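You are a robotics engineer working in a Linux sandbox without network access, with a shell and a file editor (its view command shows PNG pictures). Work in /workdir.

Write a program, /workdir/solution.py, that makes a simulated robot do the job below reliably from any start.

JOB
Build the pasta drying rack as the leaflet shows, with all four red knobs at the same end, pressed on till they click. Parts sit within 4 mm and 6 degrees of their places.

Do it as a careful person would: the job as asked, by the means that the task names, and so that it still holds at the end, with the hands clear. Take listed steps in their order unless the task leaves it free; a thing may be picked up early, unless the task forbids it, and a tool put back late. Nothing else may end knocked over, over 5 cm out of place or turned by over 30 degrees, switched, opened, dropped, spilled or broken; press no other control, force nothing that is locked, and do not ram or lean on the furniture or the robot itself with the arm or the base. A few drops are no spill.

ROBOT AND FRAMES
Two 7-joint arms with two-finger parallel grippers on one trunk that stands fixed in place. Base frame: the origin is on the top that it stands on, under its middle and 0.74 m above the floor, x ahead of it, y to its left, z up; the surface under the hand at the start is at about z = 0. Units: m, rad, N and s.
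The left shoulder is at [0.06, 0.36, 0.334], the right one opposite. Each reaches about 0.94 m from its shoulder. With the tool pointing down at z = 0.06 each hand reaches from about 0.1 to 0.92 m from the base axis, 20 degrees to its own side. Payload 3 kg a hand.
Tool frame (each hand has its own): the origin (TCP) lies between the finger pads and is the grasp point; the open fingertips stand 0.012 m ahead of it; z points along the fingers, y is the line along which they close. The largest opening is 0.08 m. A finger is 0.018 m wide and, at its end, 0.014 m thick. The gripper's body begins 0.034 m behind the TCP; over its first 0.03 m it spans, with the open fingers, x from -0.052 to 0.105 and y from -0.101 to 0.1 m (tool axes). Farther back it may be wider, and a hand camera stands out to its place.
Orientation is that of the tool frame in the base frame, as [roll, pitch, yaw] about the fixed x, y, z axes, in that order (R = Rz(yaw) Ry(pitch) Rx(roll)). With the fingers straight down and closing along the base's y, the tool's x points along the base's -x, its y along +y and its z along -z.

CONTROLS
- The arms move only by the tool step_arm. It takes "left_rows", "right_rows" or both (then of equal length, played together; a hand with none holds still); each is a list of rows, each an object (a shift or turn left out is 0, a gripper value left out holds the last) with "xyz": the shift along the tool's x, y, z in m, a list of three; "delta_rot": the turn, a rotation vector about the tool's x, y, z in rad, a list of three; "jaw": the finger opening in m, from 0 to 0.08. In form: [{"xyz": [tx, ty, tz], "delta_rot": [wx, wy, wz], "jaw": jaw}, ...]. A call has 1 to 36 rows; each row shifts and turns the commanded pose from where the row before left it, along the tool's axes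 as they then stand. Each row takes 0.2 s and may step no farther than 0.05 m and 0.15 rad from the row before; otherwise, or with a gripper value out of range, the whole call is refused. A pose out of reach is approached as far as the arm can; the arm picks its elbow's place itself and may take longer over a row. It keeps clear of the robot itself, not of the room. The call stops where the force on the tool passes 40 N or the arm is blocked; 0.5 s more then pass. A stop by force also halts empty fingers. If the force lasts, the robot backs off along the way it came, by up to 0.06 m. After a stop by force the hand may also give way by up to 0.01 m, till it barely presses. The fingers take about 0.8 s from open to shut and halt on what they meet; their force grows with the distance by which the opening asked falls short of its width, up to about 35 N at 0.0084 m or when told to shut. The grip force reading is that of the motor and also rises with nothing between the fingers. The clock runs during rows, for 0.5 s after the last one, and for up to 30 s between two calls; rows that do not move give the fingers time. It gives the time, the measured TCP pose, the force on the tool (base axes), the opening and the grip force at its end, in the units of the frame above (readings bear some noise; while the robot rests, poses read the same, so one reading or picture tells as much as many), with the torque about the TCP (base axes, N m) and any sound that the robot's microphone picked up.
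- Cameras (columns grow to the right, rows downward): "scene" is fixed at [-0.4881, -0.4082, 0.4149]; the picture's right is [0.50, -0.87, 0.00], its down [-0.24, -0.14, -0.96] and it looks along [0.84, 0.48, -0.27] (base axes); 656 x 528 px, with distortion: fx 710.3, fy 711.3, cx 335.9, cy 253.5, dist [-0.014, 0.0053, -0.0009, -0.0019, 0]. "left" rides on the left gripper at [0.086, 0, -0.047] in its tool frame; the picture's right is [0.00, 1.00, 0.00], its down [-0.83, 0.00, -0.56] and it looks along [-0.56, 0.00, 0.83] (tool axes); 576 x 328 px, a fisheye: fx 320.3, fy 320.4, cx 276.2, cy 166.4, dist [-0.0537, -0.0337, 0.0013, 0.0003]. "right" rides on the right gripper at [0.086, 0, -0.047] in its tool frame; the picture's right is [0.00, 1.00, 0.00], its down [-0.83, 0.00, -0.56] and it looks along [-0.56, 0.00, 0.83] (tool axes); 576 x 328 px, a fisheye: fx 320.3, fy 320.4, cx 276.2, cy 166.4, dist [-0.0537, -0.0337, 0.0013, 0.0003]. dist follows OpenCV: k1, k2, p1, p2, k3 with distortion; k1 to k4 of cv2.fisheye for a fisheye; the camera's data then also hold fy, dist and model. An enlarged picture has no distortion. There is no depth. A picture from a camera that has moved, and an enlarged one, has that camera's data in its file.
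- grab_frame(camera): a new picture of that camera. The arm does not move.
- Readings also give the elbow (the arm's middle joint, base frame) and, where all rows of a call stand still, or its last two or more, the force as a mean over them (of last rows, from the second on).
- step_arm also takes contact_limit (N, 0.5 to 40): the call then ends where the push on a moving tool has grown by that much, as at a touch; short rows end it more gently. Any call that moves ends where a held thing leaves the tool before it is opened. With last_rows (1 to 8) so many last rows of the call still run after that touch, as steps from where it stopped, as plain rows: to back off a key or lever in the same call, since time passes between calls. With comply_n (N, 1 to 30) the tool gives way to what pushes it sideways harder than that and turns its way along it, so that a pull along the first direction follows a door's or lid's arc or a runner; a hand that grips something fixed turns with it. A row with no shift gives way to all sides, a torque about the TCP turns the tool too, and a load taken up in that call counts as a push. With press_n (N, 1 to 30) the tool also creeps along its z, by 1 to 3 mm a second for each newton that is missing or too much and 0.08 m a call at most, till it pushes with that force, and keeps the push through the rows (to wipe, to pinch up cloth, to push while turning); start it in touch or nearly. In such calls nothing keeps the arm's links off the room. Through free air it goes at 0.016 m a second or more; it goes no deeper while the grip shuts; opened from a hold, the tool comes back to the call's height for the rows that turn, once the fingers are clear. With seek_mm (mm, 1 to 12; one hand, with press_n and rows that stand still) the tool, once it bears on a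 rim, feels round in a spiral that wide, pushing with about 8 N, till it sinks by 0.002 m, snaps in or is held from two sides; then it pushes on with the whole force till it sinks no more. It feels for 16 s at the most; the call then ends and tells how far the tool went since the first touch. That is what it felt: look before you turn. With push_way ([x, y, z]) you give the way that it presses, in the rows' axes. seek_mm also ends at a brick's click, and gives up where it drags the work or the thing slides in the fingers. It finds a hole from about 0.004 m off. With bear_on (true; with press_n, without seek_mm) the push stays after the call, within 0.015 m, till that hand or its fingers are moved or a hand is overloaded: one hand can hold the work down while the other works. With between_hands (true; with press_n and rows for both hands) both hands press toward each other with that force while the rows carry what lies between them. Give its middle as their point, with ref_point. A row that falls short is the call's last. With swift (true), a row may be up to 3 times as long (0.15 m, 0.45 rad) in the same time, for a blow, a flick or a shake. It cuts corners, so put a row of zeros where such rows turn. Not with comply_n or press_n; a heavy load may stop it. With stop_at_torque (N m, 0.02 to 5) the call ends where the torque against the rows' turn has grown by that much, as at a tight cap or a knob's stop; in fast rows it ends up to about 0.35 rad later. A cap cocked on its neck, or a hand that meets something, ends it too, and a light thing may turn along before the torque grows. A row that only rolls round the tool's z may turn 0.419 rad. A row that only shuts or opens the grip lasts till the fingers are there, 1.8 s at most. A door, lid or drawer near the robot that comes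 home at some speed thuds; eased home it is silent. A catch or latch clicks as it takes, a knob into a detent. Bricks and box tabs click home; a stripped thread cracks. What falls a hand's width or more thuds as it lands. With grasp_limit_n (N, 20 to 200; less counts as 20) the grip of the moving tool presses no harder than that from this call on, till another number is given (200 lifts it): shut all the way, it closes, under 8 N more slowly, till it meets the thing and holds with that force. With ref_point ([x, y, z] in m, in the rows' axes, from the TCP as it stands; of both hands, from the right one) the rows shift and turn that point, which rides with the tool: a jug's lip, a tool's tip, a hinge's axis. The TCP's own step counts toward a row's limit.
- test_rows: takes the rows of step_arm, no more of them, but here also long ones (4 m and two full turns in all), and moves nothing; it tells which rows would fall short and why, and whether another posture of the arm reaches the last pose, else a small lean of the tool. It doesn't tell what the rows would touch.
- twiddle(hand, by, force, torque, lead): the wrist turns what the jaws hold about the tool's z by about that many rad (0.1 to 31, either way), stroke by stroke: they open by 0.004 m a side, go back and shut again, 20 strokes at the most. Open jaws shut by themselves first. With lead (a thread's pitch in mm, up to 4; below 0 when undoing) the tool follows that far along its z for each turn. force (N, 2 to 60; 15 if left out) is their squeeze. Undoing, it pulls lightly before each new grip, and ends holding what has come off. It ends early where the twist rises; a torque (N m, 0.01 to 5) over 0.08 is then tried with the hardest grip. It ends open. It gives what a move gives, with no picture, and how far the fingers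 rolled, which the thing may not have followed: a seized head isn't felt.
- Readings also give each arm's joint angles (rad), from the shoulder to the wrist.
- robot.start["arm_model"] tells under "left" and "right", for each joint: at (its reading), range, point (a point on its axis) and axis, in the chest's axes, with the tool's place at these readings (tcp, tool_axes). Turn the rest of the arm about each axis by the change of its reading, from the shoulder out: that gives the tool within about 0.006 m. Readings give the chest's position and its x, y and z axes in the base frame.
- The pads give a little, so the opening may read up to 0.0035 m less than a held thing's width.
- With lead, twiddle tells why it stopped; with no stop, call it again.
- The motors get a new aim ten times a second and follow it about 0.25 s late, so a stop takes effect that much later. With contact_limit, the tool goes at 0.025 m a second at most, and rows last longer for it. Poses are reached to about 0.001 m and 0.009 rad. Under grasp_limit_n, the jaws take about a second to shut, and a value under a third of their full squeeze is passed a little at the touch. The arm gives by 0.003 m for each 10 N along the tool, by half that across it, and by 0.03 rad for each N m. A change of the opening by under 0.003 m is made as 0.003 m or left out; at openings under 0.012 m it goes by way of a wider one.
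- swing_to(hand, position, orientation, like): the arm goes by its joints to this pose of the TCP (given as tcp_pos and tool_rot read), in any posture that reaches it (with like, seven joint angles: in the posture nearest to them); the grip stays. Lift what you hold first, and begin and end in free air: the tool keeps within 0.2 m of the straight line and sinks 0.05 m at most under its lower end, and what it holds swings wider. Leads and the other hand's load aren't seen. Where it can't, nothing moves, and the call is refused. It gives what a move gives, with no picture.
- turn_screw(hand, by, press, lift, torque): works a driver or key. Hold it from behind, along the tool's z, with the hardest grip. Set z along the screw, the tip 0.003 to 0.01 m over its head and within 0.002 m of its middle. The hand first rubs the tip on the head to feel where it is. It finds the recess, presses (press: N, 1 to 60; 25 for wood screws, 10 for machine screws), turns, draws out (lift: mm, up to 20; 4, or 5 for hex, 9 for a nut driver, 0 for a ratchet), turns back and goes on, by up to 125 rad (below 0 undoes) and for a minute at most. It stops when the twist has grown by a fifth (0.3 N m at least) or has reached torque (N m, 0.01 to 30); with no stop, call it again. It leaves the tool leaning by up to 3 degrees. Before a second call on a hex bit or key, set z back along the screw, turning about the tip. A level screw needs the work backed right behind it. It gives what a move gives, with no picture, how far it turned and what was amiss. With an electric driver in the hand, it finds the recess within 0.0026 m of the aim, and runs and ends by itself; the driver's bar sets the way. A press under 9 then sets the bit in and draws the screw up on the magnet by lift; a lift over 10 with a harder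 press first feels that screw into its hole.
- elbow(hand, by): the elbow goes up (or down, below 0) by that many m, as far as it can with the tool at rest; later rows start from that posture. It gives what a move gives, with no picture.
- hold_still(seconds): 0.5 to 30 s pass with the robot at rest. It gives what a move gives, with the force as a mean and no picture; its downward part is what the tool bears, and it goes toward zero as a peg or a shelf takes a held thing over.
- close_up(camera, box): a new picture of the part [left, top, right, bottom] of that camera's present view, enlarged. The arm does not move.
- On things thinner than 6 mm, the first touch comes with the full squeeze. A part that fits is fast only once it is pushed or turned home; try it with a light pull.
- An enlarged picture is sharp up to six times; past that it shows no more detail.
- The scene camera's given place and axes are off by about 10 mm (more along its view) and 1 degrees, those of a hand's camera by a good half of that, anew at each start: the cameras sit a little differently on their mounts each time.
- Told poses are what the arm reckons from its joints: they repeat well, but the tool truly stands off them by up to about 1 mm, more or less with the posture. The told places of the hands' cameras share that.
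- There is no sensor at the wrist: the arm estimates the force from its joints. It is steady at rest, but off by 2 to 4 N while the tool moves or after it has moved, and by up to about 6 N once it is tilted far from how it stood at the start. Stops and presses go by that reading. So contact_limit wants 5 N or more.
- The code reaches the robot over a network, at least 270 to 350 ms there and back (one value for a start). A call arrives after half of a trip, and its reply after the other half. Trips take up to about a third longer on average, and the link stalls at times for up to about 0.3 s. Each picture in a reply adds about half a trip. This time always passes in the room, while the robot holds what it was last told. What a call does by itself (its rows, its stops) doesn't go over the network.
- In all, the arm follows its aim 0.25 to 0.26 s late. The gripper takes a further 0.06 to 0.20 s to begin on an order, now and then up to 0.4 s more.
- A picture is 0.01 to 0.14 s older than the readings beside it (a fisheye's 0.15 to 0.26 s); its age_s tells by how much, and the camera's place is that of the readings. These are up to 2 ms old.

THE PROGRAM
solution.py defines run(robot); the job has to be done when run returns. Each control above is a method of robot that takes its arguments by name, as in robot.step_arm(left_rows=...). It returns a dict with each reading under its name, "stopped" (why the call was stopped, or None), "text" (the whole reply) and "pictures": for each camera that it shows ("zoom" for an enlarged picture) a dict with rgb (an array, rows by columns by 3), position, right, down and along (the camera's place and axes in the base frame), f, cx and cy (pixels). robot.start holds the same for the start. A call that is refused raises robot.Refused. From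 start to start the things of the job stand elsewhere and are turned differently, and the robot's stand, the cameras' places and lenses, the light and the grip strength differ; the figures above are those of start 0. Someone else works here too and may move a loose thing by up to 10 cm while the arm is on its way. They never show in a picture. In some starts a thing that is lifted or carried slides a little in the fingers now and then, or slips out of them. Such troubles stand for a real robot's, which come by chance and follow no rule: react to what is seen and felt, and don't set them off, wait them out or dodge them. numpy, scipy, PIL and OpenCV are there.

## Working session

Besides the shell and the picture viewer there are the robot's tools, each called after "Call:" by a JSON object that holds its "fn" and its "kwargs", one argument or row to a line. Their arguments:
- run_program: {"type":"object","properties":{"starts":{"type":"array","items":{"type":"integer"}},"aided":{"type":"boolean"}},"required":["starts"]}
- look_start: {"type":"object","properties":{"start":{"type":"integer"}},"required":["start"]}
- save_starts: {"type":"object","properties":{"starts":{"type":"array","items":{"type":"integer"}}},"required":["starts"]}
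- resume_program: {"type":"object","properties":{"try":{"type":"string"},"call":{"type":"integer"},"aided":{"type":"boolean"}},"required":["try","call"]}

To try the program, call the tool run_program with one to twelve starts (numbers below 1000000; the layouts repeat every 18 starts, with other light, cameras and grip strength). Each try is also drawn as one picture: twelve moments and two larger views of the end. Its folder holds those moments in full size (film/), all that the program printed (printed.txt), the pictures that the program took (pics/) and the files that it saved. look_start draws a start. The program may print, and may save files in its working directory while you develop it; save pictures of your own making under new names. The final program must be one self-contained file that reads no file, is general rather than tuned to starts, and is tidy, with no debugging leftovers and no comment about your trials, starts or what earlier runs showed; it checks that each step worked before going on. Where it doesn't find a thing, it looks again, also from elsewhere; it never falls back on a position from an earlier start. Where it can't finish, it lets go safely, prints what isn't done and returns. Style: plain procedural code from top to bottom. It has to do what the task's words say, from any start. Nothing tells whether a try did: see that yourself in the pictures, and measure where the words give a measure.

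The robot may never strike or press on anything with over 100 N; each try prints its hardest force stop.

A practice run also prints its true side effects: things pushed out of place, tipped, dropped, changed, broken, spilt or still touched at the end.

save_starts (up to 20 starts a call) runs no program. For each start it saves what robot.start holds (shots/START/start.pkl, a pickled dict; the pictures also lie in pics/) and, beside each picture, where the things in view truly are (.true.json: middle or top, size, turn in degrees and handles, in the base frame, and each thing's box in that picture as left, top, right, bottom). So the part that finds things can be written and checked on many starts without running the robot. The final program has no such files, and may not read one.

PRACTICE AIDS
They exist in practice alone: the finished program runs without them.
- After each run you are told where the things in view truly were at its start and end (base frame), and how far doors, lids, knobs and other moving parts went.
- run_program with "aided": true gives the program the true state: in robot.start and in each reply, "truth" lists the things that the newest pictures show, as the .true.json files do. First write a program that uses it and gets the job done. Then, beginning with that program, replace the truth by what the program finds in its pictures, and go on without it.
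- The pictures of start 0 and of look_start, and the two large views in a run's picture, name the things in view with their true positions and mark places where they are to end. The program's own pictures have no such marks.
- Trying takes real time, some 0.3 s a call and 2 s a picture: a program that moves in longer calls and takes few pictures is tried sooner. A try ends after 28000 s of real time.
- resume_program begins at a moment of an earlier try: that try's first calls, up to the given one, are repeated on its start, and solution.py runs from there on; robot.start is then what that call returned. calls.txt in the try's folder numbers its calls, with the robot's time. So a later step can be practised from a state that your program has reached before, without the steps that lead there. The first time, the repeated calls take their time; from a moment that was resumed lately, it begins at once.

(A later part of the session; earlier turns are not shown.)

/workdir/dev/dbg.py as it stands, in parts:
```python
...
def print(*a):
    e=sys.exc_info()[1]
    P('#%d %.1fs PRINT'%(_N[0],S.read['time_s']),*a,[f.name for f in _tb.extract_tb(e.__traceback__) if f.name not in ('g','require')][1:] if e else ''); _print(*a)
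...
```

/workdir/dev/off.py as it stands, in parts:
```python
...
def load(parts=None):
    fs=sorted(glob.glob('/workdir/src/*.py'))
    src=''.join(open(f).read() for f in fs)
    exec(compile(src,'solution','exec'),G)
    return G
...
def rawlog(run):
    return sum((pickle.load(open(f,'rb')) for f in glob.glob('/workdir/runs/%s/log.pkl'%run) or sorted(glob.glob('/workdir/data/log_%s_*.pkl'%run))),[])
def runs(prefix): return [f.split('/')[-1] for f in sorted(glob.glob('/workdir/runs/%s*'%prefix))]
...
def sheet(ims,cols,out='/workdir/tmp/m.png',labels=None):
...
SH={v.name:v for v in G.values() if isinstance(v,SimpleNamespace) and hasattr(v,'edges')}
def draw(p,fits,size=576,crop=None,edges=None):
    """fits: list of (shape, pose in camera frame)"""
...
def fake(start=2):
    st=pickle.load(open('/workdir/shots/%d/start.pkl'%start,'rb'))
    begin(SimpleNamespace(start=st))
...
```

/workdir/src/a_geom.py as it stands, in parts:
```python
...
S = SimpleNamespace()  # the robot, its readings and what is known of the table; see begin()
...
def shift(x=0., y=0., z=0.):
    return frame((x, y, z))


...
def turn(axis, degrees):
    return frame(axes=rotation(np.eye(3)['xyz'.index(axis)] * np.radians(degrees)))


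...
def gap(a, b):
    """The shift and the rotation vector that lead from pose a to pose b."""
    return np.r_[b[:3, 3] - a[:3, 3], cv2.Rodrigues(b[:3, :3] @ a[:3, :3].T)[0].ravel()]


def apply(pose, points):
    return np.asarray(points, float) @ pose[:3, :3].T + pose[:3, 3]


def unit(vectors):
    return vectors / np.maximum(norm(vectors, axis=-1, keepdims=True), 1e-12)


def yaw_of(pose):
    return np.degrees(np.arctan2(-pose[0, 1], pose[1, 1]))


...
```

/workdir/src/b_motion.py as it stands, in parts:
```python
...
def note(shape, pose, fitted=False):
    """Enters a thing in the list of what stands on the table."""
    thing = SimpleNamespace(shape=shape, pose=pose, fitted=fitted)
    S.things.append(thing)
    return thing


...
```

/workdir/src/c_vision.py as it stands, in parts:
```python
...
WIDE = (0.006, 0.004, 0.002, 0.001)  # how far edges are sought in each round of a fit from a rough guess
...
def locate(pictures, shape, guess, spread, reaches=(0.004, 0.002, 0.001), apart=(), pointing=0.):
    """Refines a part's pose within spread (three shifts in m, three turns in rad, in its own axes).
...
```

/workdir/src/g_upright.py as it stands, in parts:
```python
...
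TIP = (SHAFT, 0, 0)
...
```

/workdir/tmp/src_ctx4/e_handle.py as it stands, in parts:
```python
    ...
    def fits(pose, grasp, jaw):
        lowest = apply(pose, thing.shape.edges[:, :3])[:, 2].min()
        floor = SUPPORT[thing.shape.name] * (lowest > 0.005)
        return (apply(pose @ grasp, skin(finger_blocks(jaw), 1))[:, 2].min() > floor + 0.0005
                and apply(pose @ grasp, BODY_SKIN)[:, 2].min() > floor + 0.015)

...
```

```bash
cd /workdir && cat src/b_motion.py; sed -n 95,219p src/a_geom.py
```

```text
# ---------------------------------------------------------------- readings

def call(control, **arguments):
    try:
        reply = getattr(S.robot, control)(**arguments)
    except S.robot.Refused as refusal:
        raise Setback(f'{control} was refused ({refusal})') from refusal
    S.read.update(reply)
    S.heard += [row for row in reply['text'].split('\n') if row.startswith('heard')]
    return reply


def tool(hand):
    return frame(S.read[hand + '_tcp_pos'], Rotation.from_euler('xyz', S.read[hand + '_tool_rot']).as_matrix())


def joints(hand):
    return np.array(S.read[hand + '_joint angles'])


def opening(hand):
    return S.read[hand + '_gripper_width']


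def force(hand):
    return np.array(S.read[hand + '_wrist_force'])


def note(shape, pose, fitted=False):
    """Enters a thing in the list of what stands on the table."""
    thing = SimpleNamespace(shape=shape, pose=pose, fitted=fitted)
    S.things.append(thing)
    return thing


def enlist(thing, where):
    """Counts a thing as a fitted part of the rack."""
    thing.fitted, S.rack[thing.shape.name, where] = True, thing


def forget(thing):
    S.things = [other for other in S.things if other is not thing]


def hand_blocks(hand):
    return np.vstack([BODY, finger_blocks(opening(hand))]), tool(hand)


# ---------------------------------------------------------------- reach and clearance

def forward(hand, angles):
    """The tool's pose, and a point on each joint's axis with that axis, at these joint angles."""
    arm, pose, points, axes = S.arm[hand], S.chest, [], []
    for axis, point, angle in zip(arm.axes, arm.points, angles - arm.at):
        points.append(apply(pose, point))
        axes.append(pose[:3, :3] @ axis)
        spin = rotation(axis * angle)
        pose = pose @ frame(point - spin @ point, spin)
    return pose @ arm.tool, np.array(points), np.array(axes)


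def posture(hand, goal, angles=None):
    """Joint angles with the elbow up that reach the goal with some room to spare, or None."""
    low, high = S.arm[hand].low, S.arm[hand].high
    if angles is None:
        wrist = apply(goal, (0, 0, -0.2)) - S.arm[hand].points[0]
        bearing, heading = np.arctan2(wrist[1], wrist[0]), np.radians(yaw_of(goal))
        middle = (low[6] + high[6]) / 2
        roll = (SIDE[hand] * (heading - bearing) - middle + np.pi) % (2 * np.pi) - np.pi + middle
        angles = np.array([-SIDE[hand] * bearing, -0.3, 0, 2.3, 0, 1.1, roll])
    for step in range(40):
        pose, points, axes = forward(hand, angles)
        error = gap(pose, goal)
        if step > 8 and norm(error) < 2e-4:
            return angles if norm((points[4] - points[0])[:2]) > 0.16 or points[4][2] > 0.5 else None
        jacobian = np.vstack([np.cross(axes, pose[:3, 3] - points).T, axes.T])
        inverse = jacobian.T @ inv(jacobian @ jacobian.T + 1e-4 * np.eye(6))
        wish = np.maximum(0, low + 0.3 - angles) - np.maximum(0, angles - high + 0.3)
        wish[2] -= 0.3 * angles[2]
        change = inverse @ error + (step < 8) * (wish - inverse @ jacobian @ wish)
        angles = np.clip(angles + change * 0.4 / max(0.4, abs(change).max()), low, high)
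    return None


def arm_balls(hand, pose, points, axes):
    """Middles and radii of balls that cover an arm from its foot to the hand's flange."""
    shoulder, elbow, wrist, forearm = points[0], points[3], points[4], -SIDE[hand] * axes[4]
    links = ((shoulder * (1, 1, 0.2), shoulder, 0.08),
             (shoulder - 0.07 * axes[1], shoulder + 0.07 * axes[1], 0.065),
             (shoulder, points[2], 0.07),
             (elbow - 0.055 * axes[3], elbow + 0.055 * axes[3], 0.062),
             (wrist - 0.33 * forearm, wrist, 0.06),
             (wrist - 0.2 * forearm, wrist - 0.08 * SIDE[hand] * axes[5], 0.055),
             (apply(pose, (0, 0, -0.14)), apply(pose, (0, 0, -0.26)), 0.052))
    return np.vstack([np.linspace(a, b, 5) for a, b, _ in links]), np.repeat([link[2] for link in links], 5)


def surroundings(hand, apart=()):
    """What this hand has to keep off, apart from the things named."""
    other = OTHER[hand]
    items = [(thing.shape.blocks, thing.pose) for thing in S.things if not any(thing is a for a in apart)]
    items.append(hand_blocks(other))
    if S.held[other]:
        items.append((S.held[other].shape.blocks, tool(other) @ S.held[other].pose))
    return placed_blocks(items) + arm_balls(other, *forward(other, joints(other)))


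def clearance(hand, angles, around, jaw, load=None):
    """The least distance of the arm, the hand and its load from their surroundings."""
    into, half, other_balls, other_radii = around
    pose, points, axes = forward(hand, angles)
    balls, radii = arm_balls(hand, pose, points, axes)
    ends = [BODY_SKIN, skin(finger_blocks(jaw), 0.02)] + ([apply(load.pose, load.shape.skin)] if load else [])
    ends = apply(pose, np.vstack(ends))
    middles, sizes = np.vstack([ends, balls[15:]]), np.r_[np.zeros(len(ends)), radii[15:]]
    beyond = abs(in_blocks(into, middles)) - half
    to_things = norm(np.maximum(beyond, 0), axis=2) + np.minimum(beyond.max(2), 0) - sizes
    to_other = cdist(other_balls, middles) - other_radii[:, None] - sizes - 0.015
    to_own = cdist(balls[:10], ends) - radii[:10, None]
    to_mast = norm(middles[:, :2], axis=1) - sizes - 0.01
    to_bounds = np.c_[S.table_high - middles, middles - S.table_low] - sizes[:, None]
    return min(distances.min(initial=1) for distances in (to_things, to_other, to_own, to_mast, to_bounds))


def reachable(hand, poses, jaw, apart=(), margin=0.001, load=None):
    """Whether the hand can stand at each of these poses in turn without touching anything."""
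    around, angles = surroundings(hand, apart), None
    for pose in poses:
        angles = posture(hand, pose, angles)
        if angles is None or clearance(hand, angles, around, jaw, load) < margin:
            return False
    return True


# ---------------------------------------------------------------- moving

def rows_between(a, b, step, spin):
    way = gap(a, b)
    count = int(np.ceil(max(1, norm(way[:3]) / step, norm(way[3:]) / spin)))
    poses = [between(a, b, i / count) for i in range(count + 1)]
    steps = [gap(frame(), inv(p) @ q) for p, q in zip(poses, poses[1:])]
    return [{'xyz': six[:3].tolist(), 'delta_rot': six[3:].tolist()} for six in steps]


def move(hand, *poses, step=0.02, spin=0.13, **options):
    """Goes straight through these poses; tells whether it got to the last one."""
    rows = sum((rows_between(a, b, step, spin) for a, b in zip((S.aim[hand],) + poses, poses)), [])
    for first in range(0, len(rows), 36):
        if call('step_arm', **{hand + '_rows': rows[first:first + 36]}, **options)['stopped']:
            break
    left_over = gap(tool(hand), poses[-1])
    arrived = not S.read['stopped'] and norm(left_over[:3]) < 0.004 and norm(left_over[3:]) < 0.03
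    S.aim[hand] = poses[-1] if arrived else tool(hand)
    return arrived


def slide(hand, way, **options):
    return move(hand, frame(way) @ S.aim[hand], **options)


def slide_both(rows=1, **ways):
    call('step_arm', **{hand + '_rows': [{'xyz': (way @ S.aim[hand][:3, :3] / rows).tolist()}] * rows
                        for hand, way in ways.items()})
    S.aim = {hand: tool(hand) if S.read['stopped'] else frame(way) @ S.aim[hand] for hand, way in ways.items()}


def set_jaw(hand, width):
    call('step_arm', **{hand + '_rows': [{'jaw': width}]})
    return opening(hand)


def swing(hand, goal, angles, halvings=3):
    """Swings the arm by its joints; in two halves where the tool would stray too far for one swing."""
    middle = (joints(hand) + angles) / 2
    halfway = forward(hand, middle)[0]
    strays = (norm(gap(between(tool(hand), goal, 0.5), halfway)[:3]) > 0.12
              or halfway[2, 3] < min(tool(hand)[2, 3], goal[2, 3]) - 0.025)
    if not (strays and halvings):
        with suppress(Setback):
            call('swing_to', hand=hand, position=goal[:3, 3].tolist(), like=angles.tolist(),
                 orientation=Rotation.from_matrix(goal[:3, :3]).as_euler('xyz').tolist())
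            S.aim[hand] = tool(hand) if S.read['stopped'] else goal
            return not S.read['stopped']
    return halvings > 0 and swing(hand, halfway, middle, halvings - 1) and swing(hand, goal, angles, halvings - 1)


def rest_pose(hand, aside=0.47):
    return downward((0.38, np.clip(aside * SIDE[hand], S.table_low[1] + 0.14, S.table_high[1] - 0.14), 0.38), 0)


def ladder(hand, pose, angles, room):
    """Rungs (pose, joint angles, clearance) by which the hand can climb from a pose into the open."""
    rungs = [(pose, angles, room(angles))]
    while len(rungs) < 14 and rungs[-1][0][2, 3] < 0.5:
        pose, angles, clear = rungs[-1]
        least = min(0.015, max(clear - 0.001, rungs[0][2] - 0.001, 0.003 * len(rungs) - 0.02))
        for way in ((0, 0, 1), (1, 0, 1), (-1, 0, 1), (0, -SIDE[hand], 1), (0, SIDE[hand], 1), (1, 0, 0)):
            step = frame(0.035 * unit(np.array(way))) @ pose
            bent = posture(hand, step, angles)
            if bent is not None and room(bent) > least:
                rungs.append((step, bent, room(bent)))
                break
        else:
            break
    return rungs


def route(hand, goal, jaw):
    """The rungs up from the hand's place, the stops that it swings to and the rungs down to the goal, or None."""
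    around, end = surroundings(hand), posture(hand, goal)
    if end is None:
        return None

    def room(angles):
        return clearance(hand, angles, around, jaw, S.held[hand])

    def clear(first, last):
        length = abs(last[1] - first[1]).max()
        shares = sorted(np.linspace(0, 1, 2 + int(length / 0.07))[1:-1], key=lambda share: share * 8.1 % 1)
        return min(first[2], last[2]) > 0.008 and all(
            room(first[1] + share * (last[1] - first[1])) + 0.002
            > min(0.017, first[2] + 0.02 * length * share, last[2] + 0.02 * length * (1 - share)) for share in shares)

    up, down = ladder(hand, S.aim[hand], joints(hand), room), ladder(hand, goal, end, room)
    for i, j in sorted(product(range(len(up)), range(len(down))), key=sum):
        if clear(up[i], down[j]):
            return up[1:i + 1], [down[j]], down[:j][::-1]
    for pose in (rest_pose(hand, aside) for aside in (0.47, 0.25, 0.05, -0.15)):
        angles = posture(hand, pose)
        if angles is not None:
            stop = pose, angles, room(angles)
            i, j = (next((n for n, rung in enumerate(rungs) if clear(rung, stop)), -1) for rungs in (up, down))
            if min(i, j) >= 0:
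                return up[1:i + 1], [stop, down[j]], down[:j][::-1]
    return None


def travel(hand, goal):
    """Takes the hand through free air to the goal; tells whether it got there."""
    way = route(hand, goal, opening(hand))
    if way is None:
        return False
    up, stops, down = way
    arrived = ((not up or move(hand, *(rung[0] for rung in up), step=0.04))
               and all(swing(hand, pose, angles) for pose, angles, _ in stops)
               and (not down or move(hand, *(rung[0] for rung in down))))
    S.haven[hand] = S.aim[hand]
    return arrived


def retire(hand):
    """Takes a hand to its rest; tells whether it got there."""
    rest = rest_pose(hand)
    return norm(gap(tool(hand), rest)) < 0.03 or (
        reachable(hand, [rest], opening(hand), load=S.held[hand]) and travel(hand, rest))


def park(hand):
    """Retires a hand, after the other one if that is in the way; tells whether it got there."""
    return retire(hand) or (retire(OTHER[hand]) and retire(hand))



# ---------------------------------------------------------------- models of the parts
# An edge sample is a row: point, tangent, the normals of the two faces that meet there, and
# a radius for the outline of a cylinder. A block is a box given by two opposite corners.

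def line(a, b, face=(0, 0, 0), other=(0, 0, 0), radius=0., every=0.003, inset=0.0015):
    a, b = np.array(a, float), np.array(b, float)
    length, way = norm(b - a), unit(b - a)
    along = np.linspace(inset, length - inset, max(3, int(length / every)))
    return np.c_[a + along[:, None] * way, np.tile(np.r_[way, face, other, radius], (len(along), 1))]


def circle(x, radius, facing, y=0., hole=False, count=24):
    angle = np.arange(count) * 2 * np.pi / count
    out = np.c_[0 * angle, np.cos(angle), np.sin(angle)]
    face = np.tile([facing, 0, 0], (count, 1))
    return np.c_[(x, y, 0) + radius * out, np.cross([1, 0, 0], out), face, face if hole else out, 0 * angle]


def barrel(start, end, radius, every):
    return np.vstack([line((start, 0, 0), (end, 0, 0), radius=r, every=every) for r in (radius, -radius)])


def block_edges(block, every=0.003, inset=0.0015):
    corner, axis, lines = np.array(block, float), np.eye(3), []
    for i, s, t in product(range(3), (0, 1), (0, 1)):
        j, k = (i + 1) % 3, (i + 2) % 3
        foot = axis[j] * corner[s, j] + axis[k] * corner[t, k]
        lines.append(line(foot + axis[i] * corner[0, i], foot + axis[i] * corner[1, i],
                          axis[j] * (2 * s - 1), axis[k] * (2 * t - 1), every=every, inset=inset))
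    return np.vstack(lines)


def skin(blocks, every=0.013):
    """Points spread over the faces of blocks."""
    points = []
    for low, high in np.array(blocks):
        ticks = [np.linspace(a, b, 2 + int((b - a) / every)) for a, b in zip(low, high)]
        grid = np.array(list(product(*ticks)))
        points.append(grid[((grid == low) | (grid == high)).any(1)])
    return np.vstack(points)


def model(name, blocks, edges, hides=False, glossy=False, every=0.013):
    """A shape. One that hides is taken to block the view; of a glossy one only the colour is trusted."""
    blocks = np.array(blocks)
    low, high = blocks.min((0, 1)), blocks.max((0, 1))
    return SimpleNamespace(name=name, blocks=blocks, edges=np.vstack(edges), hides=hides, glossy=glossy,
                           skin=skin(blocks, every), middle=(low + high) / 2, radius=norm(high - low) / 2,
                           core=skin(0.6 * blocks + 0.4 * blocks.mean(1, keepdims=True), every / 2))


# The base's origin is the middle of its top; x runs along it, from the heads to the knobs.
BASE_TOP, SLOT_X, SLOT_DEPTH = 0.032, 0.09, 0.022
SLAB = ((-0.1248, -0.0598, -BASE_TOP), (0.1248, 0.0598, -0.0002))
BASE = model('base', [SLAB], [block_edges(SLAB, 0.004)]
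             + [line((x + d, -0.02, -0.0002), (x + d, 0.02, -0.0002))
                for x in (-SLOT_X, SLOT_X) for d in (-0.0068, 0.0068)], hides=True)

# An upright's origin is the middle of its row of holes; x runs through them.
HOLES, POST = (-0.066, -0.022, 0.022, 0.066), 0.15
BAR = ((-0.006, -0.085, -0.018), (0.006, 0.085, 0.018))
LEG = ((-0.006, -0.02, -POST + 0.0003), (0.006, 0.02, -0.018))
T_EDGES = np.vstack([block_edges(BAR), block_edges(LEG)])
UPRIGHT = model('upright', [BAR, LEG],
                [T_EDGES[(abs(T_EDGES[:, 2] + 0.018) > 1e-4) | (abs(T_EDGES[:, 1]) > 0.021)]]
                + [circle(0.006 * s, 0.0055, s, y, True, 16) for s in (-1, 1) for y in HOLES], hides=True)

# The tray's origin is the middle of its underside.
TRAY_HEIGHT = 0.016
PAN = ((-0.065, -0.025, 0.0005), (0.065, 0.025, TRAY_HEIGHT - 0.0005))
RIM = [(0.0647 * x, 0.0247 * y, 0.0151) for x, y in ((1, 1), (-1, 1), (-1, -1), (1, -1))]
TRAY = model('tray', [PAN], [line(RIM[i - 1], RIM[i], inset=0.007) for i in range(4)], glossy=True)

# A rod's origin is the shoulder under its head; x runs to its tip.
SHAFT, HEAD = 0.206, 0.016
ROD = model('rod', [((0, -0.005, -0.005), (SHAFT, 0.005, 0.005)), ((-HEAD, -0.009, -0.009), (0, 0.009, 0.009))],
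            [barrel(0.004, SHAFT - 0.002, 0.005, 0.003), barrel(0.003 - HEAD, 0, 0.0093, 0.001),
             circle(0, 0.0093, 1), circle(-HEAD, 0.0063, -1), circle(SHAFT, 0.003, 1, count=16)])

# A knob's origin is its middle; x runs from its mouth to its closed end.
KNOB_HALF, KNOB_RADIUS = 0.01, 0.011
KNOB = model('knob', [((-KNOB_HALF, -0.01, -0.01), (KNOB_HALF, 0.01, 0.01))],
             [barrel(-KNOB_HALF, 0.007, KNOB_RADIUS, 0.001), circle(-KNOB_HALF, KNOB_RADIUS, -1, count=48),
              circle(KNOB_HALF, 0.008, 1, count=32), circle(-KNOB_HALF, 0.006, -1, hole=True)])

# The leaflet's origin is the middle of its foot; x runs along the foot and the sheet leans toward y.
LEAFLET = model('leaflet', [((-0.21, 0.015 * i, 0), (0.21, 0.195, 0.0265 * (i + 1))) for i in range(10)],
                [line((x, 0, 0), end, every=0.006) for x in (-0.21, 0.21) for end in ((0, 0, 0), (x, 0.15, 0.265))],
                every=0.06)

# The hand in its tool frame: palm, the boxes on its back and front, and a finger's sharp edges.
BODY = [((-0.021, -0.102, -0.1), (0.021, 0.102, -0.035)), ((-0.052, -0.018, -0.082), (-0.021, 0.018, -0.044)),
        ((0.07, -0.014, -0.082), (0.105, 0.014, -0.047)), ((0.021, -0.006, -0.1), (0.07, 0.006, -0.065)),
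        ((-0.04, -0.09, -0.13), (0.04, 0.09, -0.1))]
BODY_SKIN = skin(BODY)
FINGER_LINES = 1e-3 * np.array([
    [(8.96, 9.47, 7.18), (9.23, 9.39, -7.59)], [(9.11, 14.26, 7.51), (9.33, 14.3, -7.98)],
    [(9.42, 16.23, -6.84), (10.56, 24.52, -21.03)], [(7.76, 2.24, 10.9), (8.43, 10.08, 10.5)],
    [(-6.5, 1.38, -6.18), (-6.81, 7.38, -6.2)], [(10.87, 10.79, -22.84), (10.65, 15.15, -22.58)]])


def finger_edges(opening):
    return np.vstack([line(*((ends + (0, opening / 2, 0)) * (1, side, 1)), every=0.0008, inset=0.0012)
                      for ends in FINGER_LINES for side in (-1, 1)])


def finger_blocks(opening):
    finger = np.array([((-0.009, 0, -0.008), (0.009, 0.0145, 0.011)),
                       ((-0.01, 0.008, -0.016), (0.01, 0.021, -0.008)),
                       ((-0.0105, 0.01, -0.035), (0.0105, 0.026, -0.016))]) + (0, opening / 2, 0)
    return np.vstack([finger, np.sort(finger * (1, -1, 1), axis=1)])


def placed_blocks(items):
    """For (blocks, pose) pairs: each block's transform from the base frame, and its half size."""
    into = [inv(pose @ frame((low + high) / 2)) for blocks, pose in items for low, high in blocks]
    half = [(high - low) / 2 for blocks, pose in items for low, high in blocks]
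    return np.reshape(into, (-1, 4, 4)), np.reshape(half, (-1, 1, 3))


def in_blocks(into, points):
    return points @ into[:, :3, :3].transpose(0, 2, 1) + into[:, None, :3, 3]
```

```bash
cd /workdir && ./t 038_start148 'fit_rod' 30 220; echo; python3 - <<'X'
import glob,re,collections
import numpy as np
# distribution of refit_held shares
import pickle
D=collections.defaultdict(list)
for r in sorted(glob.glob('runs/03[3-8]_*')):
    try: L=pickle.load(open(r+'/log.pkl','rb'))
    except Exception as e: continue
    for i,d in enumerate(L):
        if 'sight' in d['by'] and i+1<len(L) and 'sight' in L[i+1]['by'] and L[i+1]['call']-d['call']<8:
            f=[x for x in d['fits']]
            if len(f)>=2: D[f[-1][0],round(f[0][3][1,3]*0)].append(f[-1][2])
for k,v in D.items(): print(k,len(v),np.round(np.percentile(v,[0,1,5,10,25,50,75,100]),2))
X
```

```text
== 038_start148
#137 330.8s > fit_rod [-0.066]
 inspect 42 b[349.0,109.1,31.7]0.93 u[-89.6,0.3]0.88 u[90.1,-0.2]0.97
 best rod [43,44] T[377.4,516.3,27.5][0.0,0.0,-88.6] d [0.6 0.1 1.5 0. -0.2 -0.1] q 0.81
 locate rod [43,44] T[377.4,516.3,27.6][0.0,0.0,-88.6] d [0.1 0. 0.1 0. 0.2 -0.1] q 0.80
#149 363.0s > pick [left,rodT[377.4,516.3,27.6][0.0,0.0,-88.6],[T[55.5,-0.3,1.9][169.7,14.8,177.3],0.01,0.019,[0.0,0.0
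 locate rod [45] T[377.7,516.9,27.6][-0.0,0.0,-88.5] d [-0.6 0.3 0. -0. 0.2 2. ] q 0.79
 best rod [45] T[377.6,517.0,27.6][-0.0,0.0,-88.5] d [-0.1 -0.1 0. -0. 0.2 0.8] q 0.85
 locate upright [46,47] T[349.4,198.6,159.6][-0.2,-0.0,-90.0] d [0. 0. -0. -0. -0.1 0.1] q 0.92
 best rod [46,47] T[286.6,432.2,160.1][-0.1,-1.0,-91.9] d [4.3 1.2 1.3 0. -14.2 -24.6] q 0.73
 steer True [0.4,0.4,0.3] [0.4,0.2,0.3] [-1.8 1.1 0.6]
 locate upright [48] T[349.5,194.3,159.7][-0.3,1.9,-90.1] d [-0. -0.1 0. -1.3 1.8 0.8] q 0.93
 steer True [-0.6,-0.8,0.3] [-0.6,-0.1,-0.0] [-2.3 6.2 1.4]
#179 428.6s > find_threaded [-0.066]
 best rod [49,50] T[275.7,274.3,168.3][0.6,6.1,-84.4] d [1.7 -8.2 8.2 5.3 107.1 103.3] q 0.23
 best rod [49,50] T[275.6,273.9,168.6][0.6,6.1,-84.4] d [20.4 -0.1 0.3 -0. 0.8 -0.1] q 0.22
#184 438.8s PRINT Setback: the rod has come out of the upright. ['fit_rod','find_threaded']
#186 445.2s > find_rack []
 inspect 54 b[354.7,75.0,31.8]0.91 u[-86.3,-0.3]0.89 u[89.6,-0.6]0.89
#198 482.1s > fit_rod [-0.066]
 inspect 56 b[354.7,74.5,32.2]0.86 u[-86.3,-0.4]0.87 u[89.2,-1.3]0.81
#204 498.3s > survey [rod]
 best rod [61,62] T[328.0,514.8,27.9][-0.0,0.2,-88.7] d [0.4 0. 1.6 -0.1 2.6 0.1] q 0.81
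 locate rod [61,62] T[328.0,514.8,27.9][-0.0,0.2,-88.7] d [0. 0. 0.1 -0.1 0.4 -0.1] q 0.79
#219 546.9s > pick [left,rodT[328.0,514.8,27.9][0.0,0.2,-88.7],[T[56.5,-0.0,-1.9][-180.0,15.0,-180.0],0.01,0.019,[0.0,
 locate rod [63] T[328.1,515.8,28.0][0.0,0.2,-88.5] d [-1. 0.2 0. -0. 0.1 2.6] q 0.84
 best rod [63] T[328.0,515.9,28.0][0.0,0.2,-88.4] d [-0.1 -0.1 -0. -0. 0.1 1.2] q 0.86
 locate upright [64,65] T[346.2,160.7,159.8][-0.2,1.6,-84.4] d [-0. -0. -0.1 -0.3 -0.2 0.2] q 0.88
 best rod [64,65] T[259.6,389.4,158.1][0.0,-0.5,-85.3] d [1.2 -0.7 -0.8 -0. -4.4 -1.4] q 0.85
 steer True [0.5,-0.4,0.5] [0.5,0.0,0.2] [-1.4 0.9 1.3]

('upright', 0) 58 [0.72 0.74 0.77 0.82 0.84 0.9  0.92 0.98]
('rod', 0) 234 [0.55 0.62 0.71 0.74 0.79 0.84 0.87 0.95]
('knob', 0) 114 [0.64 0.67 0.7  0.73 0.76 0.79 0.8  0.87]
```

```bash
cd /workdir && cat > dev/rh.py <<'X'
import sys; sys.path.insert(0,'dev')
from off import *
import time
fake()
out=[]
for r in runs('03'):
    if int(r[:3])<33: continue
    try: L=rawlog(r)
    except Exception: continue
    i=0
    while i+1<len(L):
        d=L[i]
        if 'sight' in d['by'] and 'sight' in L[i+1]['by'] and len(d['fits'])>=2:
            ps=[]
            for e in L[i:i+2]:
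                e=dict(e); ps.append(e)
            out.append((r,i,ps)); i+=2
        else: i+=1
pickle.dump([(r,i) for r,i,_ in out],open('tmp/rh.pkl','wb'))
for r,i,ps in out:
    P=[SimpleNamespace(**{**e,'rgb':cv2.imdecode(e['rgb'],1).astype(np.float32)}) for e in ps]
    name,seen,q,guess,a=P[0].fits[-1]
    # host fit corrected the pointing: recover the corrected picture poses
    S.things=[]
    for n,pose,f in P[0].things: note(SH[n],pose,f)
    hn,hseen,hq,hguess,ha=P[0].fits[0]
    host=min((t for t in S.things if t.shape.name==hn),key=lambda t:norm(gap(t.pose,hguess)))
    hp,_=locate(P,SH[hn],hguess,ha[0],WIDE[2:],[host],0.002); host.pose=hp
    old=P[0].pose@seen
    sp=a[0]
    res=[locate(list(map(copy,P)),SH[name],guess,sp,R) for R in (WIDE[2:],WIDE[1:],WIDE)]
    pt=TIP if name=='rod' else (0,0,-0.15) if name=='upright' else (0,0,0)
    ds=[(apply(inv(old)@p,pt)-pt)*1e3 for p,_ in res]
    b=int(np.argmax([s for _,s in res]))
    if norm(ds[b])>0.7 or q<0.68: print(r,i,name,'old q %.2f'%q,np.round((apply(inv(guess)@old,pt)-pt)*1e3,1),*['| %.2f %s'%(s,np.round(d,1)) for (_,s),d in zip(res,ds)],flush=True)
print(len(out))
X
time python3 dev/rh.py
```

```text
033_start100 66 rod old q 0.65 [-0.5  0.3 -0.8] | 0.66 [-0. -0.  0.] | 0.66 [-0. -0.  0.] | 0.65 [ 0.  0. -0.]
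033_start102 58 rod old q 0.67 [-0.5 -0.1 -0.2] | 0.67 [-0. -0. -0.] | 0.67 [-0. -0.  0.] | 0.67 [-0.  0.  0.]
033_start102 72 rod old q 0.62 [-0.7 -0.  -0.3] | 0.66 [-0. -0.  0.] | 0.61 [0. 0. 0.] | 0.62 [-0.  0.  0.]
033_start102 128 knob old q 0.67 [ 0.6 -0.1  0.7] | 0.66 [ 0.  -0.   0.1] | 0.67 [ 0.  -0.   0.1] | 0.67 [ 0.  -0.   0.1]
033_start121 46 rod old q 0.94 [-2.4  4.8 10.7] | 0.42 [ 1.7 -7.8 -8.8] | 0.43 [ 1.3 -7.9 -8.9] | 0.41 [ 1.6 -7.9 -8.9]
033_start94 60 rod old q 0.79 [ -0.3  -5.9 -13.6] | 0.30 [ 1.5  5.2 13.7] | 0.26 [ 1.4  5.5 13.4] | 0.61 [4.4 7.6 7.4]
033_start94 88 rod old q 0.76 [ -3.5  -1.1 -16.7] | 0.41 [ 4.   1.4 17.9] | 0.40 [ 4.   1.4 17.9] | 0.41 [ 4.   1.4 17.9]
033_start97 58 rod old q 0.88 [-2.3  2.1 11.1] | 0.24 [  1.7  -2.1 -11.8] | 0.25 [  1.2  -3.3 -13.5] | 0.27 [  1.1  -3.9 -14.4]
034_start120 102 knob old q 0.67 [ 0.1 -0.6  1.5] | 0.67 [-0. -0. -0.] | 0.66 [-0. -0. -0.] | 0.67 [0. 0. 0.]
034_start121 130 knob old q 0.64 [-1.   0.2  0.6] | 0.64 [ 0. -0. -0.] | 0.64 [-0. -0.  0.] | 0.64 [ 0.  0. -0.]
034_start131 27 upright old q 0.95 [ -0.6   1.7 -20.5] | 0.61 [ 0.3  0.  20.3] | 0.60 [ 0.3  0.  20.3] | 0.61 [ 0.3  0.  20.3]
034_start131 148 rod old q 0.70 [ -5.2  -1.3 -47.4] | 0.16 [-6.2  1.3 47. ] | 0.19 [-6.1  1.1 47. ] | 0.17 [-4.1  1.2 47.4]
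035_start135 52 rod old q 0.67 [ 1.   0.3 -0.7] | 0.67 [-0.  0. -0.] | 0.67 [-0. -0.  0.] | 0.67 [-0. -0. -0.]
035_start142 89 rod old q 0.75 [ -1.8  -1.4 -27.4] | 0.15 [-2.7  1.8 28.4] | 0.21 [-2.4  4.7 30.5] | 0.22 [-3.9  4.8 30.6]
038_start150 54 rod old q 0.59 [ 0.7  1.  -0.2] | 0.61 [-0. -0. -0.] | 0.58 [ 0. -0.  0.] | 0.59 [ 0.  0. -0.]
038_start150 68 rod old q 0.59 [ 0.9  1.5 -0.1] | 0.62 [-0. -0. -0.] | 0.59 [ 0. -0. -0.] | 0.59 [-0.  0.  0.]
038_start150 83 rod old q 0.55 [ 1.  -0.2  0.1] | 0.53 [-0.  0. -0.] | 0.52 [-0.  0. -0.] | 0.55 [ 0. -0. -0.]
038_start153 60 rod old q 0.75 [ -7.   -7.1 -38.8] | 0.15 [-2.1  7.4 39.1] | 0.17 [-1.7  9.1 37. ] | 0.21 [ 1.  10.3 36.2]
038_start156 126 knob old q 0.67 [-1.4  0.6  0.5] | 0.66 [-0.  0.  0.] | 0.67 [ 0. -0. -0.] | 0.67 [-0.  0.  0.]
038_start157 33 upright old q 0.90 [ -0.2   0.3 -15.3] | 0.50 [-0.  -0.1 15.3] | 0.51 [-0.  -0.  17.9] | 0.52 [-0.  -0.  17.9]
038_start157 111 knob old q 0.67 [0.2 0.2 0.7] | 0.67 [0. 0. 0.] | 0.67 [ 0.  0. -0.] | 0.67 [0. 0. 0.]
546
real	1m54.329s
user	1m9.088s
sys	0m1.840s
```

```bash
cd /workdir && cat > dev/rh1.py <<'X'
import sys; sys.path.insert(0,'dev')
from off import *
fake()
def case(r,i):
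    L=rawlog(r)
    P=[SimpleNamespace(**{**e,'rgb':cv2.imdecode(e['rgb'],1).astype(np.float32)}) for e in L[i:i+2]]
    name,seen,q,guess,a=P[0].fits[-1]
    S.things=[]
    for n,pose,f in P[0].things: note(SH[n],pose,f)
    hn,hseen,hq,hguess,ha=P[0].fits[0]
    host=min((t for t in S.things if t.shape.name==hn),key=lambda t:norm(gap(t.pose,hguess)))
    hp,_=locate(P,SH[hn],hguess,ha[0],WIDE[2:],[host],0.002); host.pose=hp
    return P,SH[name],guess,a[0],P[0].pose@seen,q
if __name__=='__main__':
    P,sh,guess,sp,old,q=case('038_start148',46)
    print(P[0].truth and [t for t in P[0].truth if 'rod' in str(t.get('name',''))][:4])
    pt=TIP; R=[]
    for ax in (0,-.005,.005):
      for ty in (0,-3,3,-6,6):
        for tz in (0,-1.5,1.5):
            g=guess@shift(0.056)@turn('y',ty)@turn('z',tz)@shift(ax-0.056)
            p,s=locate(list(map(copy,P)),sh,g,sp,WIDE); R.append((s,ax,ty,tz,p))
    for s,ax,ty,tz,p in sorted(R,key=lambda x:-x[0])[:12]: print('%.2f'%s,ax,ty,tz,(apply(inv(guess)@p,pt)-pt)*1e3)
    b=max(R,key=lambda x:x[0])[-1]
    sheet([draw(p,[(sh,inv(p.pose)@x)],600) for x in (guess,b) for p in P],2)
X
python3 dev/rh1.py
```

```text
[{'name': 'drying rod', 'centre': [0.229, 0.418, 0.027], 'size': [0.019, 0.019, 0.222], 'yaw': -179.0, 'tilt': 90, 'foot_top_z': [0.016, 0.038]}, {'name': 'drying rod', 'centre': [0.28, 0.419, 0.027], 'size': [0.019, 0.019, 0.222], 'yaw': -179.0, 'tilt': 90, 'foot_top_z': [0.016, 0.038]}, {'name': 'drying rod', 'centre': [0.33, 0.42, 0.027], 'size': [0.019, 0.019, 0.222], 'yaw': -179.0, 'tilt': 90, 'foot_top_z': [0.016, 0.038]}, {'name': 'drying rod', 'centre': [0.285, 0.342, 0.16], 'size': [0.019, 0.019, 0.222], 'yaw': 177.0, 'tilt': 91, 'foot_top_z': [0.145, 0.174]}]
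0.79 -0.005 -3 -1.5 [-6.617 -3.307  4.404]
0.76 -0.005 -3 1.5 [-6.367 -2.822  4.546]
0.75 0 -3 -1.5 [ 4.343 -3.978  4.344]
0.75 -0.005 -3 0 [-6.52  -3.079  4.468]
0.75 0.005 0 -1.5 [ 4.547 -4.002  4.286]
0.74 0 0 -1.5 [ 4.268 -3.979  4.19 ]
0.73 0 -3 0 [-5.946 -3.026  4.552]
0.73 0.005 -3 0 [ 4.628 -3.878  4.449]
0.73 0 0 0 [ 4.233 -3.848  4.185]
0.71 0.005 -3 -1.5 [ 4.638 -4.006  4.437]
0.67 -0.005 0 0 [ 3.162 -3.787  4.112]
0.62 0 3 -1.5 [-0.472 -1.612 -2.921]
```

View /workdir/tmp/m.png

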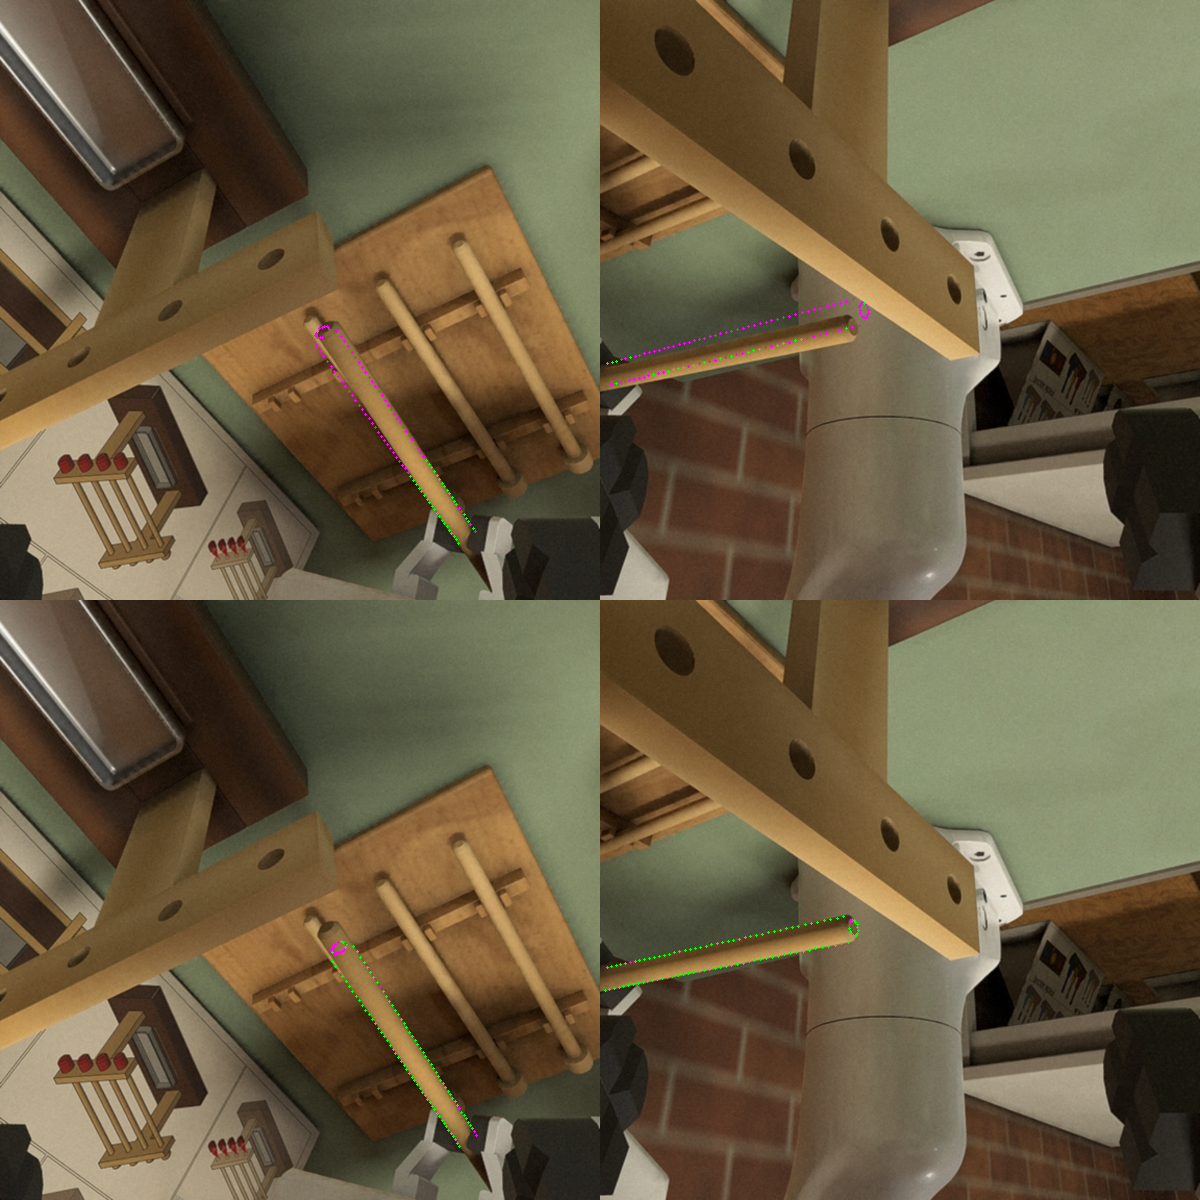

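```bash
cd /workdir && cat > dev/rh2.py <<'X'
import sys; sys.path.insert(0,'dev')
from rh1 import *
P,sh,guess,sp,old,q=case('038_start148',46)
tl=P[0].hands[0][1]; print(sp, (inv(tl)@guess))
R=[]
for ax in (0,-.003,.003,-.006):
  for ty in range(-4,5):
    for z in (-.004,-0.002,0,.002,.004):
        g=tl@shift(z=z)@turn('y',ty)@inv(tl)@guess@shift(ax)
        p,s=locate(list(map(copy,P)),sh,g,sp,WIDE[2:]); R.append((s,ax,ty,z,p))
for s,ax,ty,tz,p in sorted(R,key=lambda x:-x[0])[:14]: print('%.2f'%s,ax,ty,tz,(apply(inv(tl)@p,TIP)-apply(inv(tl)@guess,TIP))*1e3)
b=max(R,key=lambda x:x[0])[-1]
sheet([draw(p,[(sh,inv(p.pose)@x)],600,1.0) for x in (b,) for p in P]+[draw(P[0],[(SimpleNamespace(**{**vars(sh),'edges':sh.edges[:9]}),inv(P[0].pose)@b)],600,.8)],3)
D=[]
for r,i in pickle.load(open('tmp/rh.pkl','rb')):
    if not D or last!=r: L=rawlog(r)
    last=r; d=L[i]; name,seen,q,guess,a=d['fits'][-1]
    if name=='rod':
        tl=d['hands'][0][1]; hn,hseen,hq,hg,ha=d['fits'][0]
        D.append((apply(inv(tl)@d['pose']@seen,TIP)-apply(inv(tl)@guess,TIP))*1e3)
    elif not D: D.append(np.zeros(3))
print(np.percentile(D,[0,1,5,25,50,75,95,99,100],axis=0))
X
python3 dev/rh2.py
```

```text
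[0.003 0.002 0.003 0.01  0.044 0.026] [[-0.966 -0.128 -0.224  0.054]
 [ 0.001  0.867 -0.499 -0.   ]
 [ 0.258 -0.482 -0.837 -0.013]
 [ 0.     0.     0.     1.   ]]
0.65 -0.003 -2 -0.002 [ 1.652 -1.869 -7.307]
0.65 -0.003 -3 -0.002 [-0.948  0.018 -9.572]
0.64 0 -2 -0.002 [ 1.249 -1.656 -7.549]
0.64 -0.003 -2 -0.004 [-0.911  0.054 -9.531]
0.64 0.003 1 -0.004 [-1.878 -2.823  1.087]
0.63 -0.003 -3 0 [ 1.261 -1.605 -7.683]
0.63 0 0 0.004 [ 0.672 -0.019  2.412]
0.63 0 -3 0 [ 0.925 -1.462 -7.829]
0.63 0 -4 0.002 [-0.577 -0.41  -9.122]
0.62 0 -3 -0.004 [ -2.621   1.16  -10.815]
0.62 0 -3 -0.002 [-1.456  0.289 -9.857]
0.62 0.003 -3 -0.004 [ -2.821   1.225 -10.875]
0.62 0.003 0 -0.002 [-1.973 -2.581  0.768]
0.61 -0.006 -2 0 [ 2.577 -2.37  -6.619]
[[-15.225  -5.455 -11.884]
 [ -2.105  -1.791  -2.252]
 [ -1.242  -1.045  -1.204]
 [ -0.37   -0.36   -0.359]
 [  0.221   0.12    0.031]
 [  0.81    0.598   0.445]
 [  1.657   1.39    1.283]
 [  2.728   1.945  13.71 ]
 [ 17.003   2.433  44.595]]
```

View /workdir/tmp/m.png

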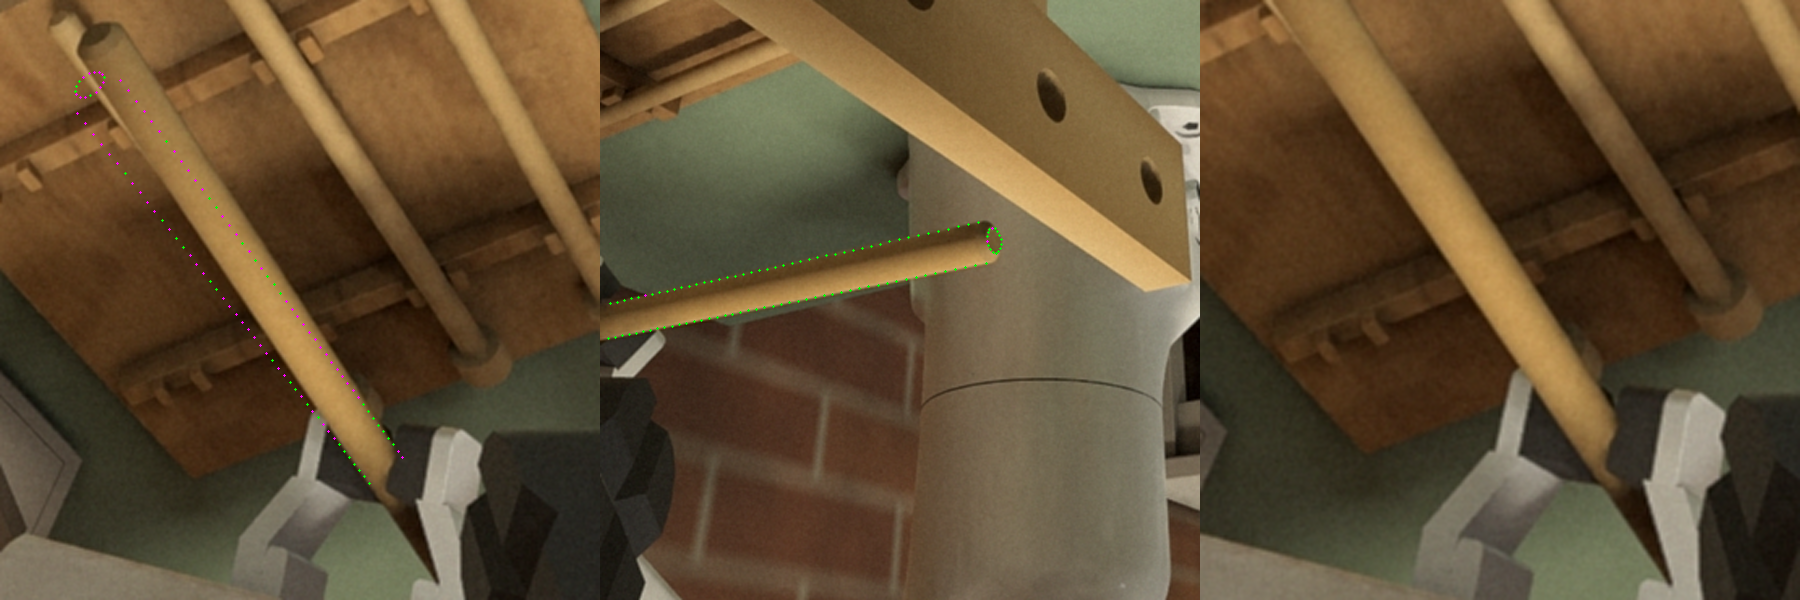

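```bash
cd /workdir && cat > dev/rh3.py <<'X'
import sys; sys.path.insert(0,'dev')
from rh1 import *
import time
P,sh,guess,sp,old,q=case('038_start148',46)
tl=P[0].hands[0][1]; print('opening',P[0].hands[0][0][5][0][1]*2e3, [round(d['hands'][0][0][5][0][1]*2e3,1) for d in rawlog('038_start148') if 'sight' in d['by']][4:20])
R=[]; t=time.time()
for ty in (0,-3,3):
    for tz in (0,-2,2,-3,3,-4,4):
        g=tl@turn('y',ty)@turn('z',tz)@inv(tl)@guess
        p,s=locate(list(map(copy,P)),sh,g,sp,WIDE); R.append((s,ty,tz,p))
print((time.time()-t)/len(R))
for s,ty,tz,p in sorted(R,key=lambda x:-x[0])[:8]: print('%.2f'%s,ty,tz,(apply(inv(tl)@p,TIP)-apply(inv(tl)@guess,TIP))*1e3,(apply(inv(tl)@p,(.056,0,0))-apply(inv(tl)@guess,(.056,0,0)))*1e3)
X
python3 dev/rh3.py; sed -n 150,166p runs/038_start148/calls.txt | cut -c1-170
```

```text
opening 8.8 [np.float64(8.8), np.float64(8.8), np.float64(8.5), np.float64(8.5), np.float64(8.5), np.float64(8.5), np.float64(9.5), np.float64(9.5), np.float64(8.5), np.float64(8.5), np.float64(17.5), np.float64(17.5), np.float64(8.5), np.float64(8.5)]
0.041138921465192525
0.75 -3 0 [ 4.981 -4.721 -4.012] [ 5.362 -1.205 -2.405]
0.73 0 0 [-4.536 -5.418 -0.555] [-4.589 -1.158 -0.535]
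0.73 3 2 [-4.49  -5.606 -0.358] [-4.672 -0.958 -0.776]
0.73 0 3 [-4.627 -5.643 -0.503] [-4.708 -0.912 -0.539]
0.72 0 2 [-4.595 -5.572 -0.514] [-4.672 -0.996 -0.55 ]
0.70 3 3 [-4.46  -5.694 -0.348] [-4.659 -0.852 -0.809]
0.70 0 4 [-4.596 -5.721 -0.486] [-4.695 -0.823 -0.567]
0.64 -3 3 [-1.271 -5.161 -2.186] [-1.016 -0.972 -1.006]
150 370.4 s step_arm
151 372.7 s swing_to
152 374.3 s step_arm
153 374.6 s close_up
154 378.1 s step_arm
155 379.3 s step_arm
156 381.6 s step_arm
157 384.7 s swing_to
158 385.9 s step_arm
159 389.1 s swing_to
160 392.1 s swing_to
161 392.5 s close_up
162 397.6 s swing_to
163 397.9 s close_up
164 399.3 s step_arm
165 400.8 s step_arm
166 402.1 s step_arm
```

```bash
cd /workdir && cat > dev/rh3.py <<'X'
import sys; sys.path.insert(0,'dev')
from rh1 import *
P,sh,guess,sp,old,q=case('038_start148',46)
tl=P[0].hands[0][1]
rays=[]
for p,px in zip(P,((328.5,329),(853-600,326.5))):
    k=len(p.rgb)/600; d=p.pose[:3,:3]@np.r_[(np.array(px)*k-p.centre)/p.f,1]; rays.append((p.pose[:3,3],unit(d)))
(a,u),(b,v)=rays; n=unit(np.cross(u,v)); print('ray gap',(b-a)@n*1e3,u,v)
s=np.linalg.lstsq(np.c_[u,-v],b-a,rcond=None)[0]; x=(a+s[0]*u+b+s[1]*v)/2
print(x*1e3,apply(guess,TIP)*1e3,(apply(inv(tl),x)-apply(inv(tl)@guess,TIP))*1e3)
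L=rawlog('038_start148')
for i in (46,47,48): print(i,[ (t['centre'],t['yaw'],t['tilt']) for t in L[i]['truth'] if 'rod' in t['name'] and t['centre'][2]>.1], L[i]['hands'][0][1][:3,3]*1e3,L[i]['hands'][1][1][:3,3]*1e3)
print(apply(guess,(0.095,0,0)),yaw_of(guess))
X
python3 dev/rh3.py; grep -n -A3 '#149 ' runs/038_start148/trace.txt | cut -c1-200
```

```text
ray gap 7.438913946275951 [ 0.266  0.549 -0.792] [-0.76   0.522 -0.388]
[281.671 233.149 162.212] [283.786 230.504 159.485] [ 2.192 -3.22  -1.93 ]
46 [([0.285, 0.342, 0.16], 177.0, 91)] [285.7 380.8 160.3] [258.4 159.5 317.5]
47 [([0.287, 0.344, 0.163], -176.0, 88)] [285.7 380.8 160.3] [398.9 151.  251.4]
48 [([0.287, 0.312, 0.161], -176.0, 89)] [285.2 348.5 158.9] [399.3 151.9 251.5]
[0.285 0.342 0.159] -90.44562164623545
62:  #149 363.0s examine  -> rodT[377.4, 516.3, 27.6][0.0, 0.0, -88.6]
63:#149 363.0s > pick [left,rodT[377.4, 516.3, 27.6][0.0, 0.0, -88.6],[T[55.5, -0.3, 1.9][169.7, 14.8, 177.3],0.01,0.019,[0.0, 0.0, 50.0],T[0.0, 0.0, 0.0][40.0, 0.0, 0.0]]]
64-     locate rod [45] T[377.7, 516.9, 27.6][-0.0, 0.0, -88.5] d [-0.6  0.3  0.  -0.   0.2  2. ] q 0.79
65-     best rod [45] T[377.6, 517.0, 27.6][-0.0, 0.0, -88.5] d [-0.1 -0.1  0.  -0.   0.2  0.8] q 0.85
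66-  #156 381.6s pick  -> None
```

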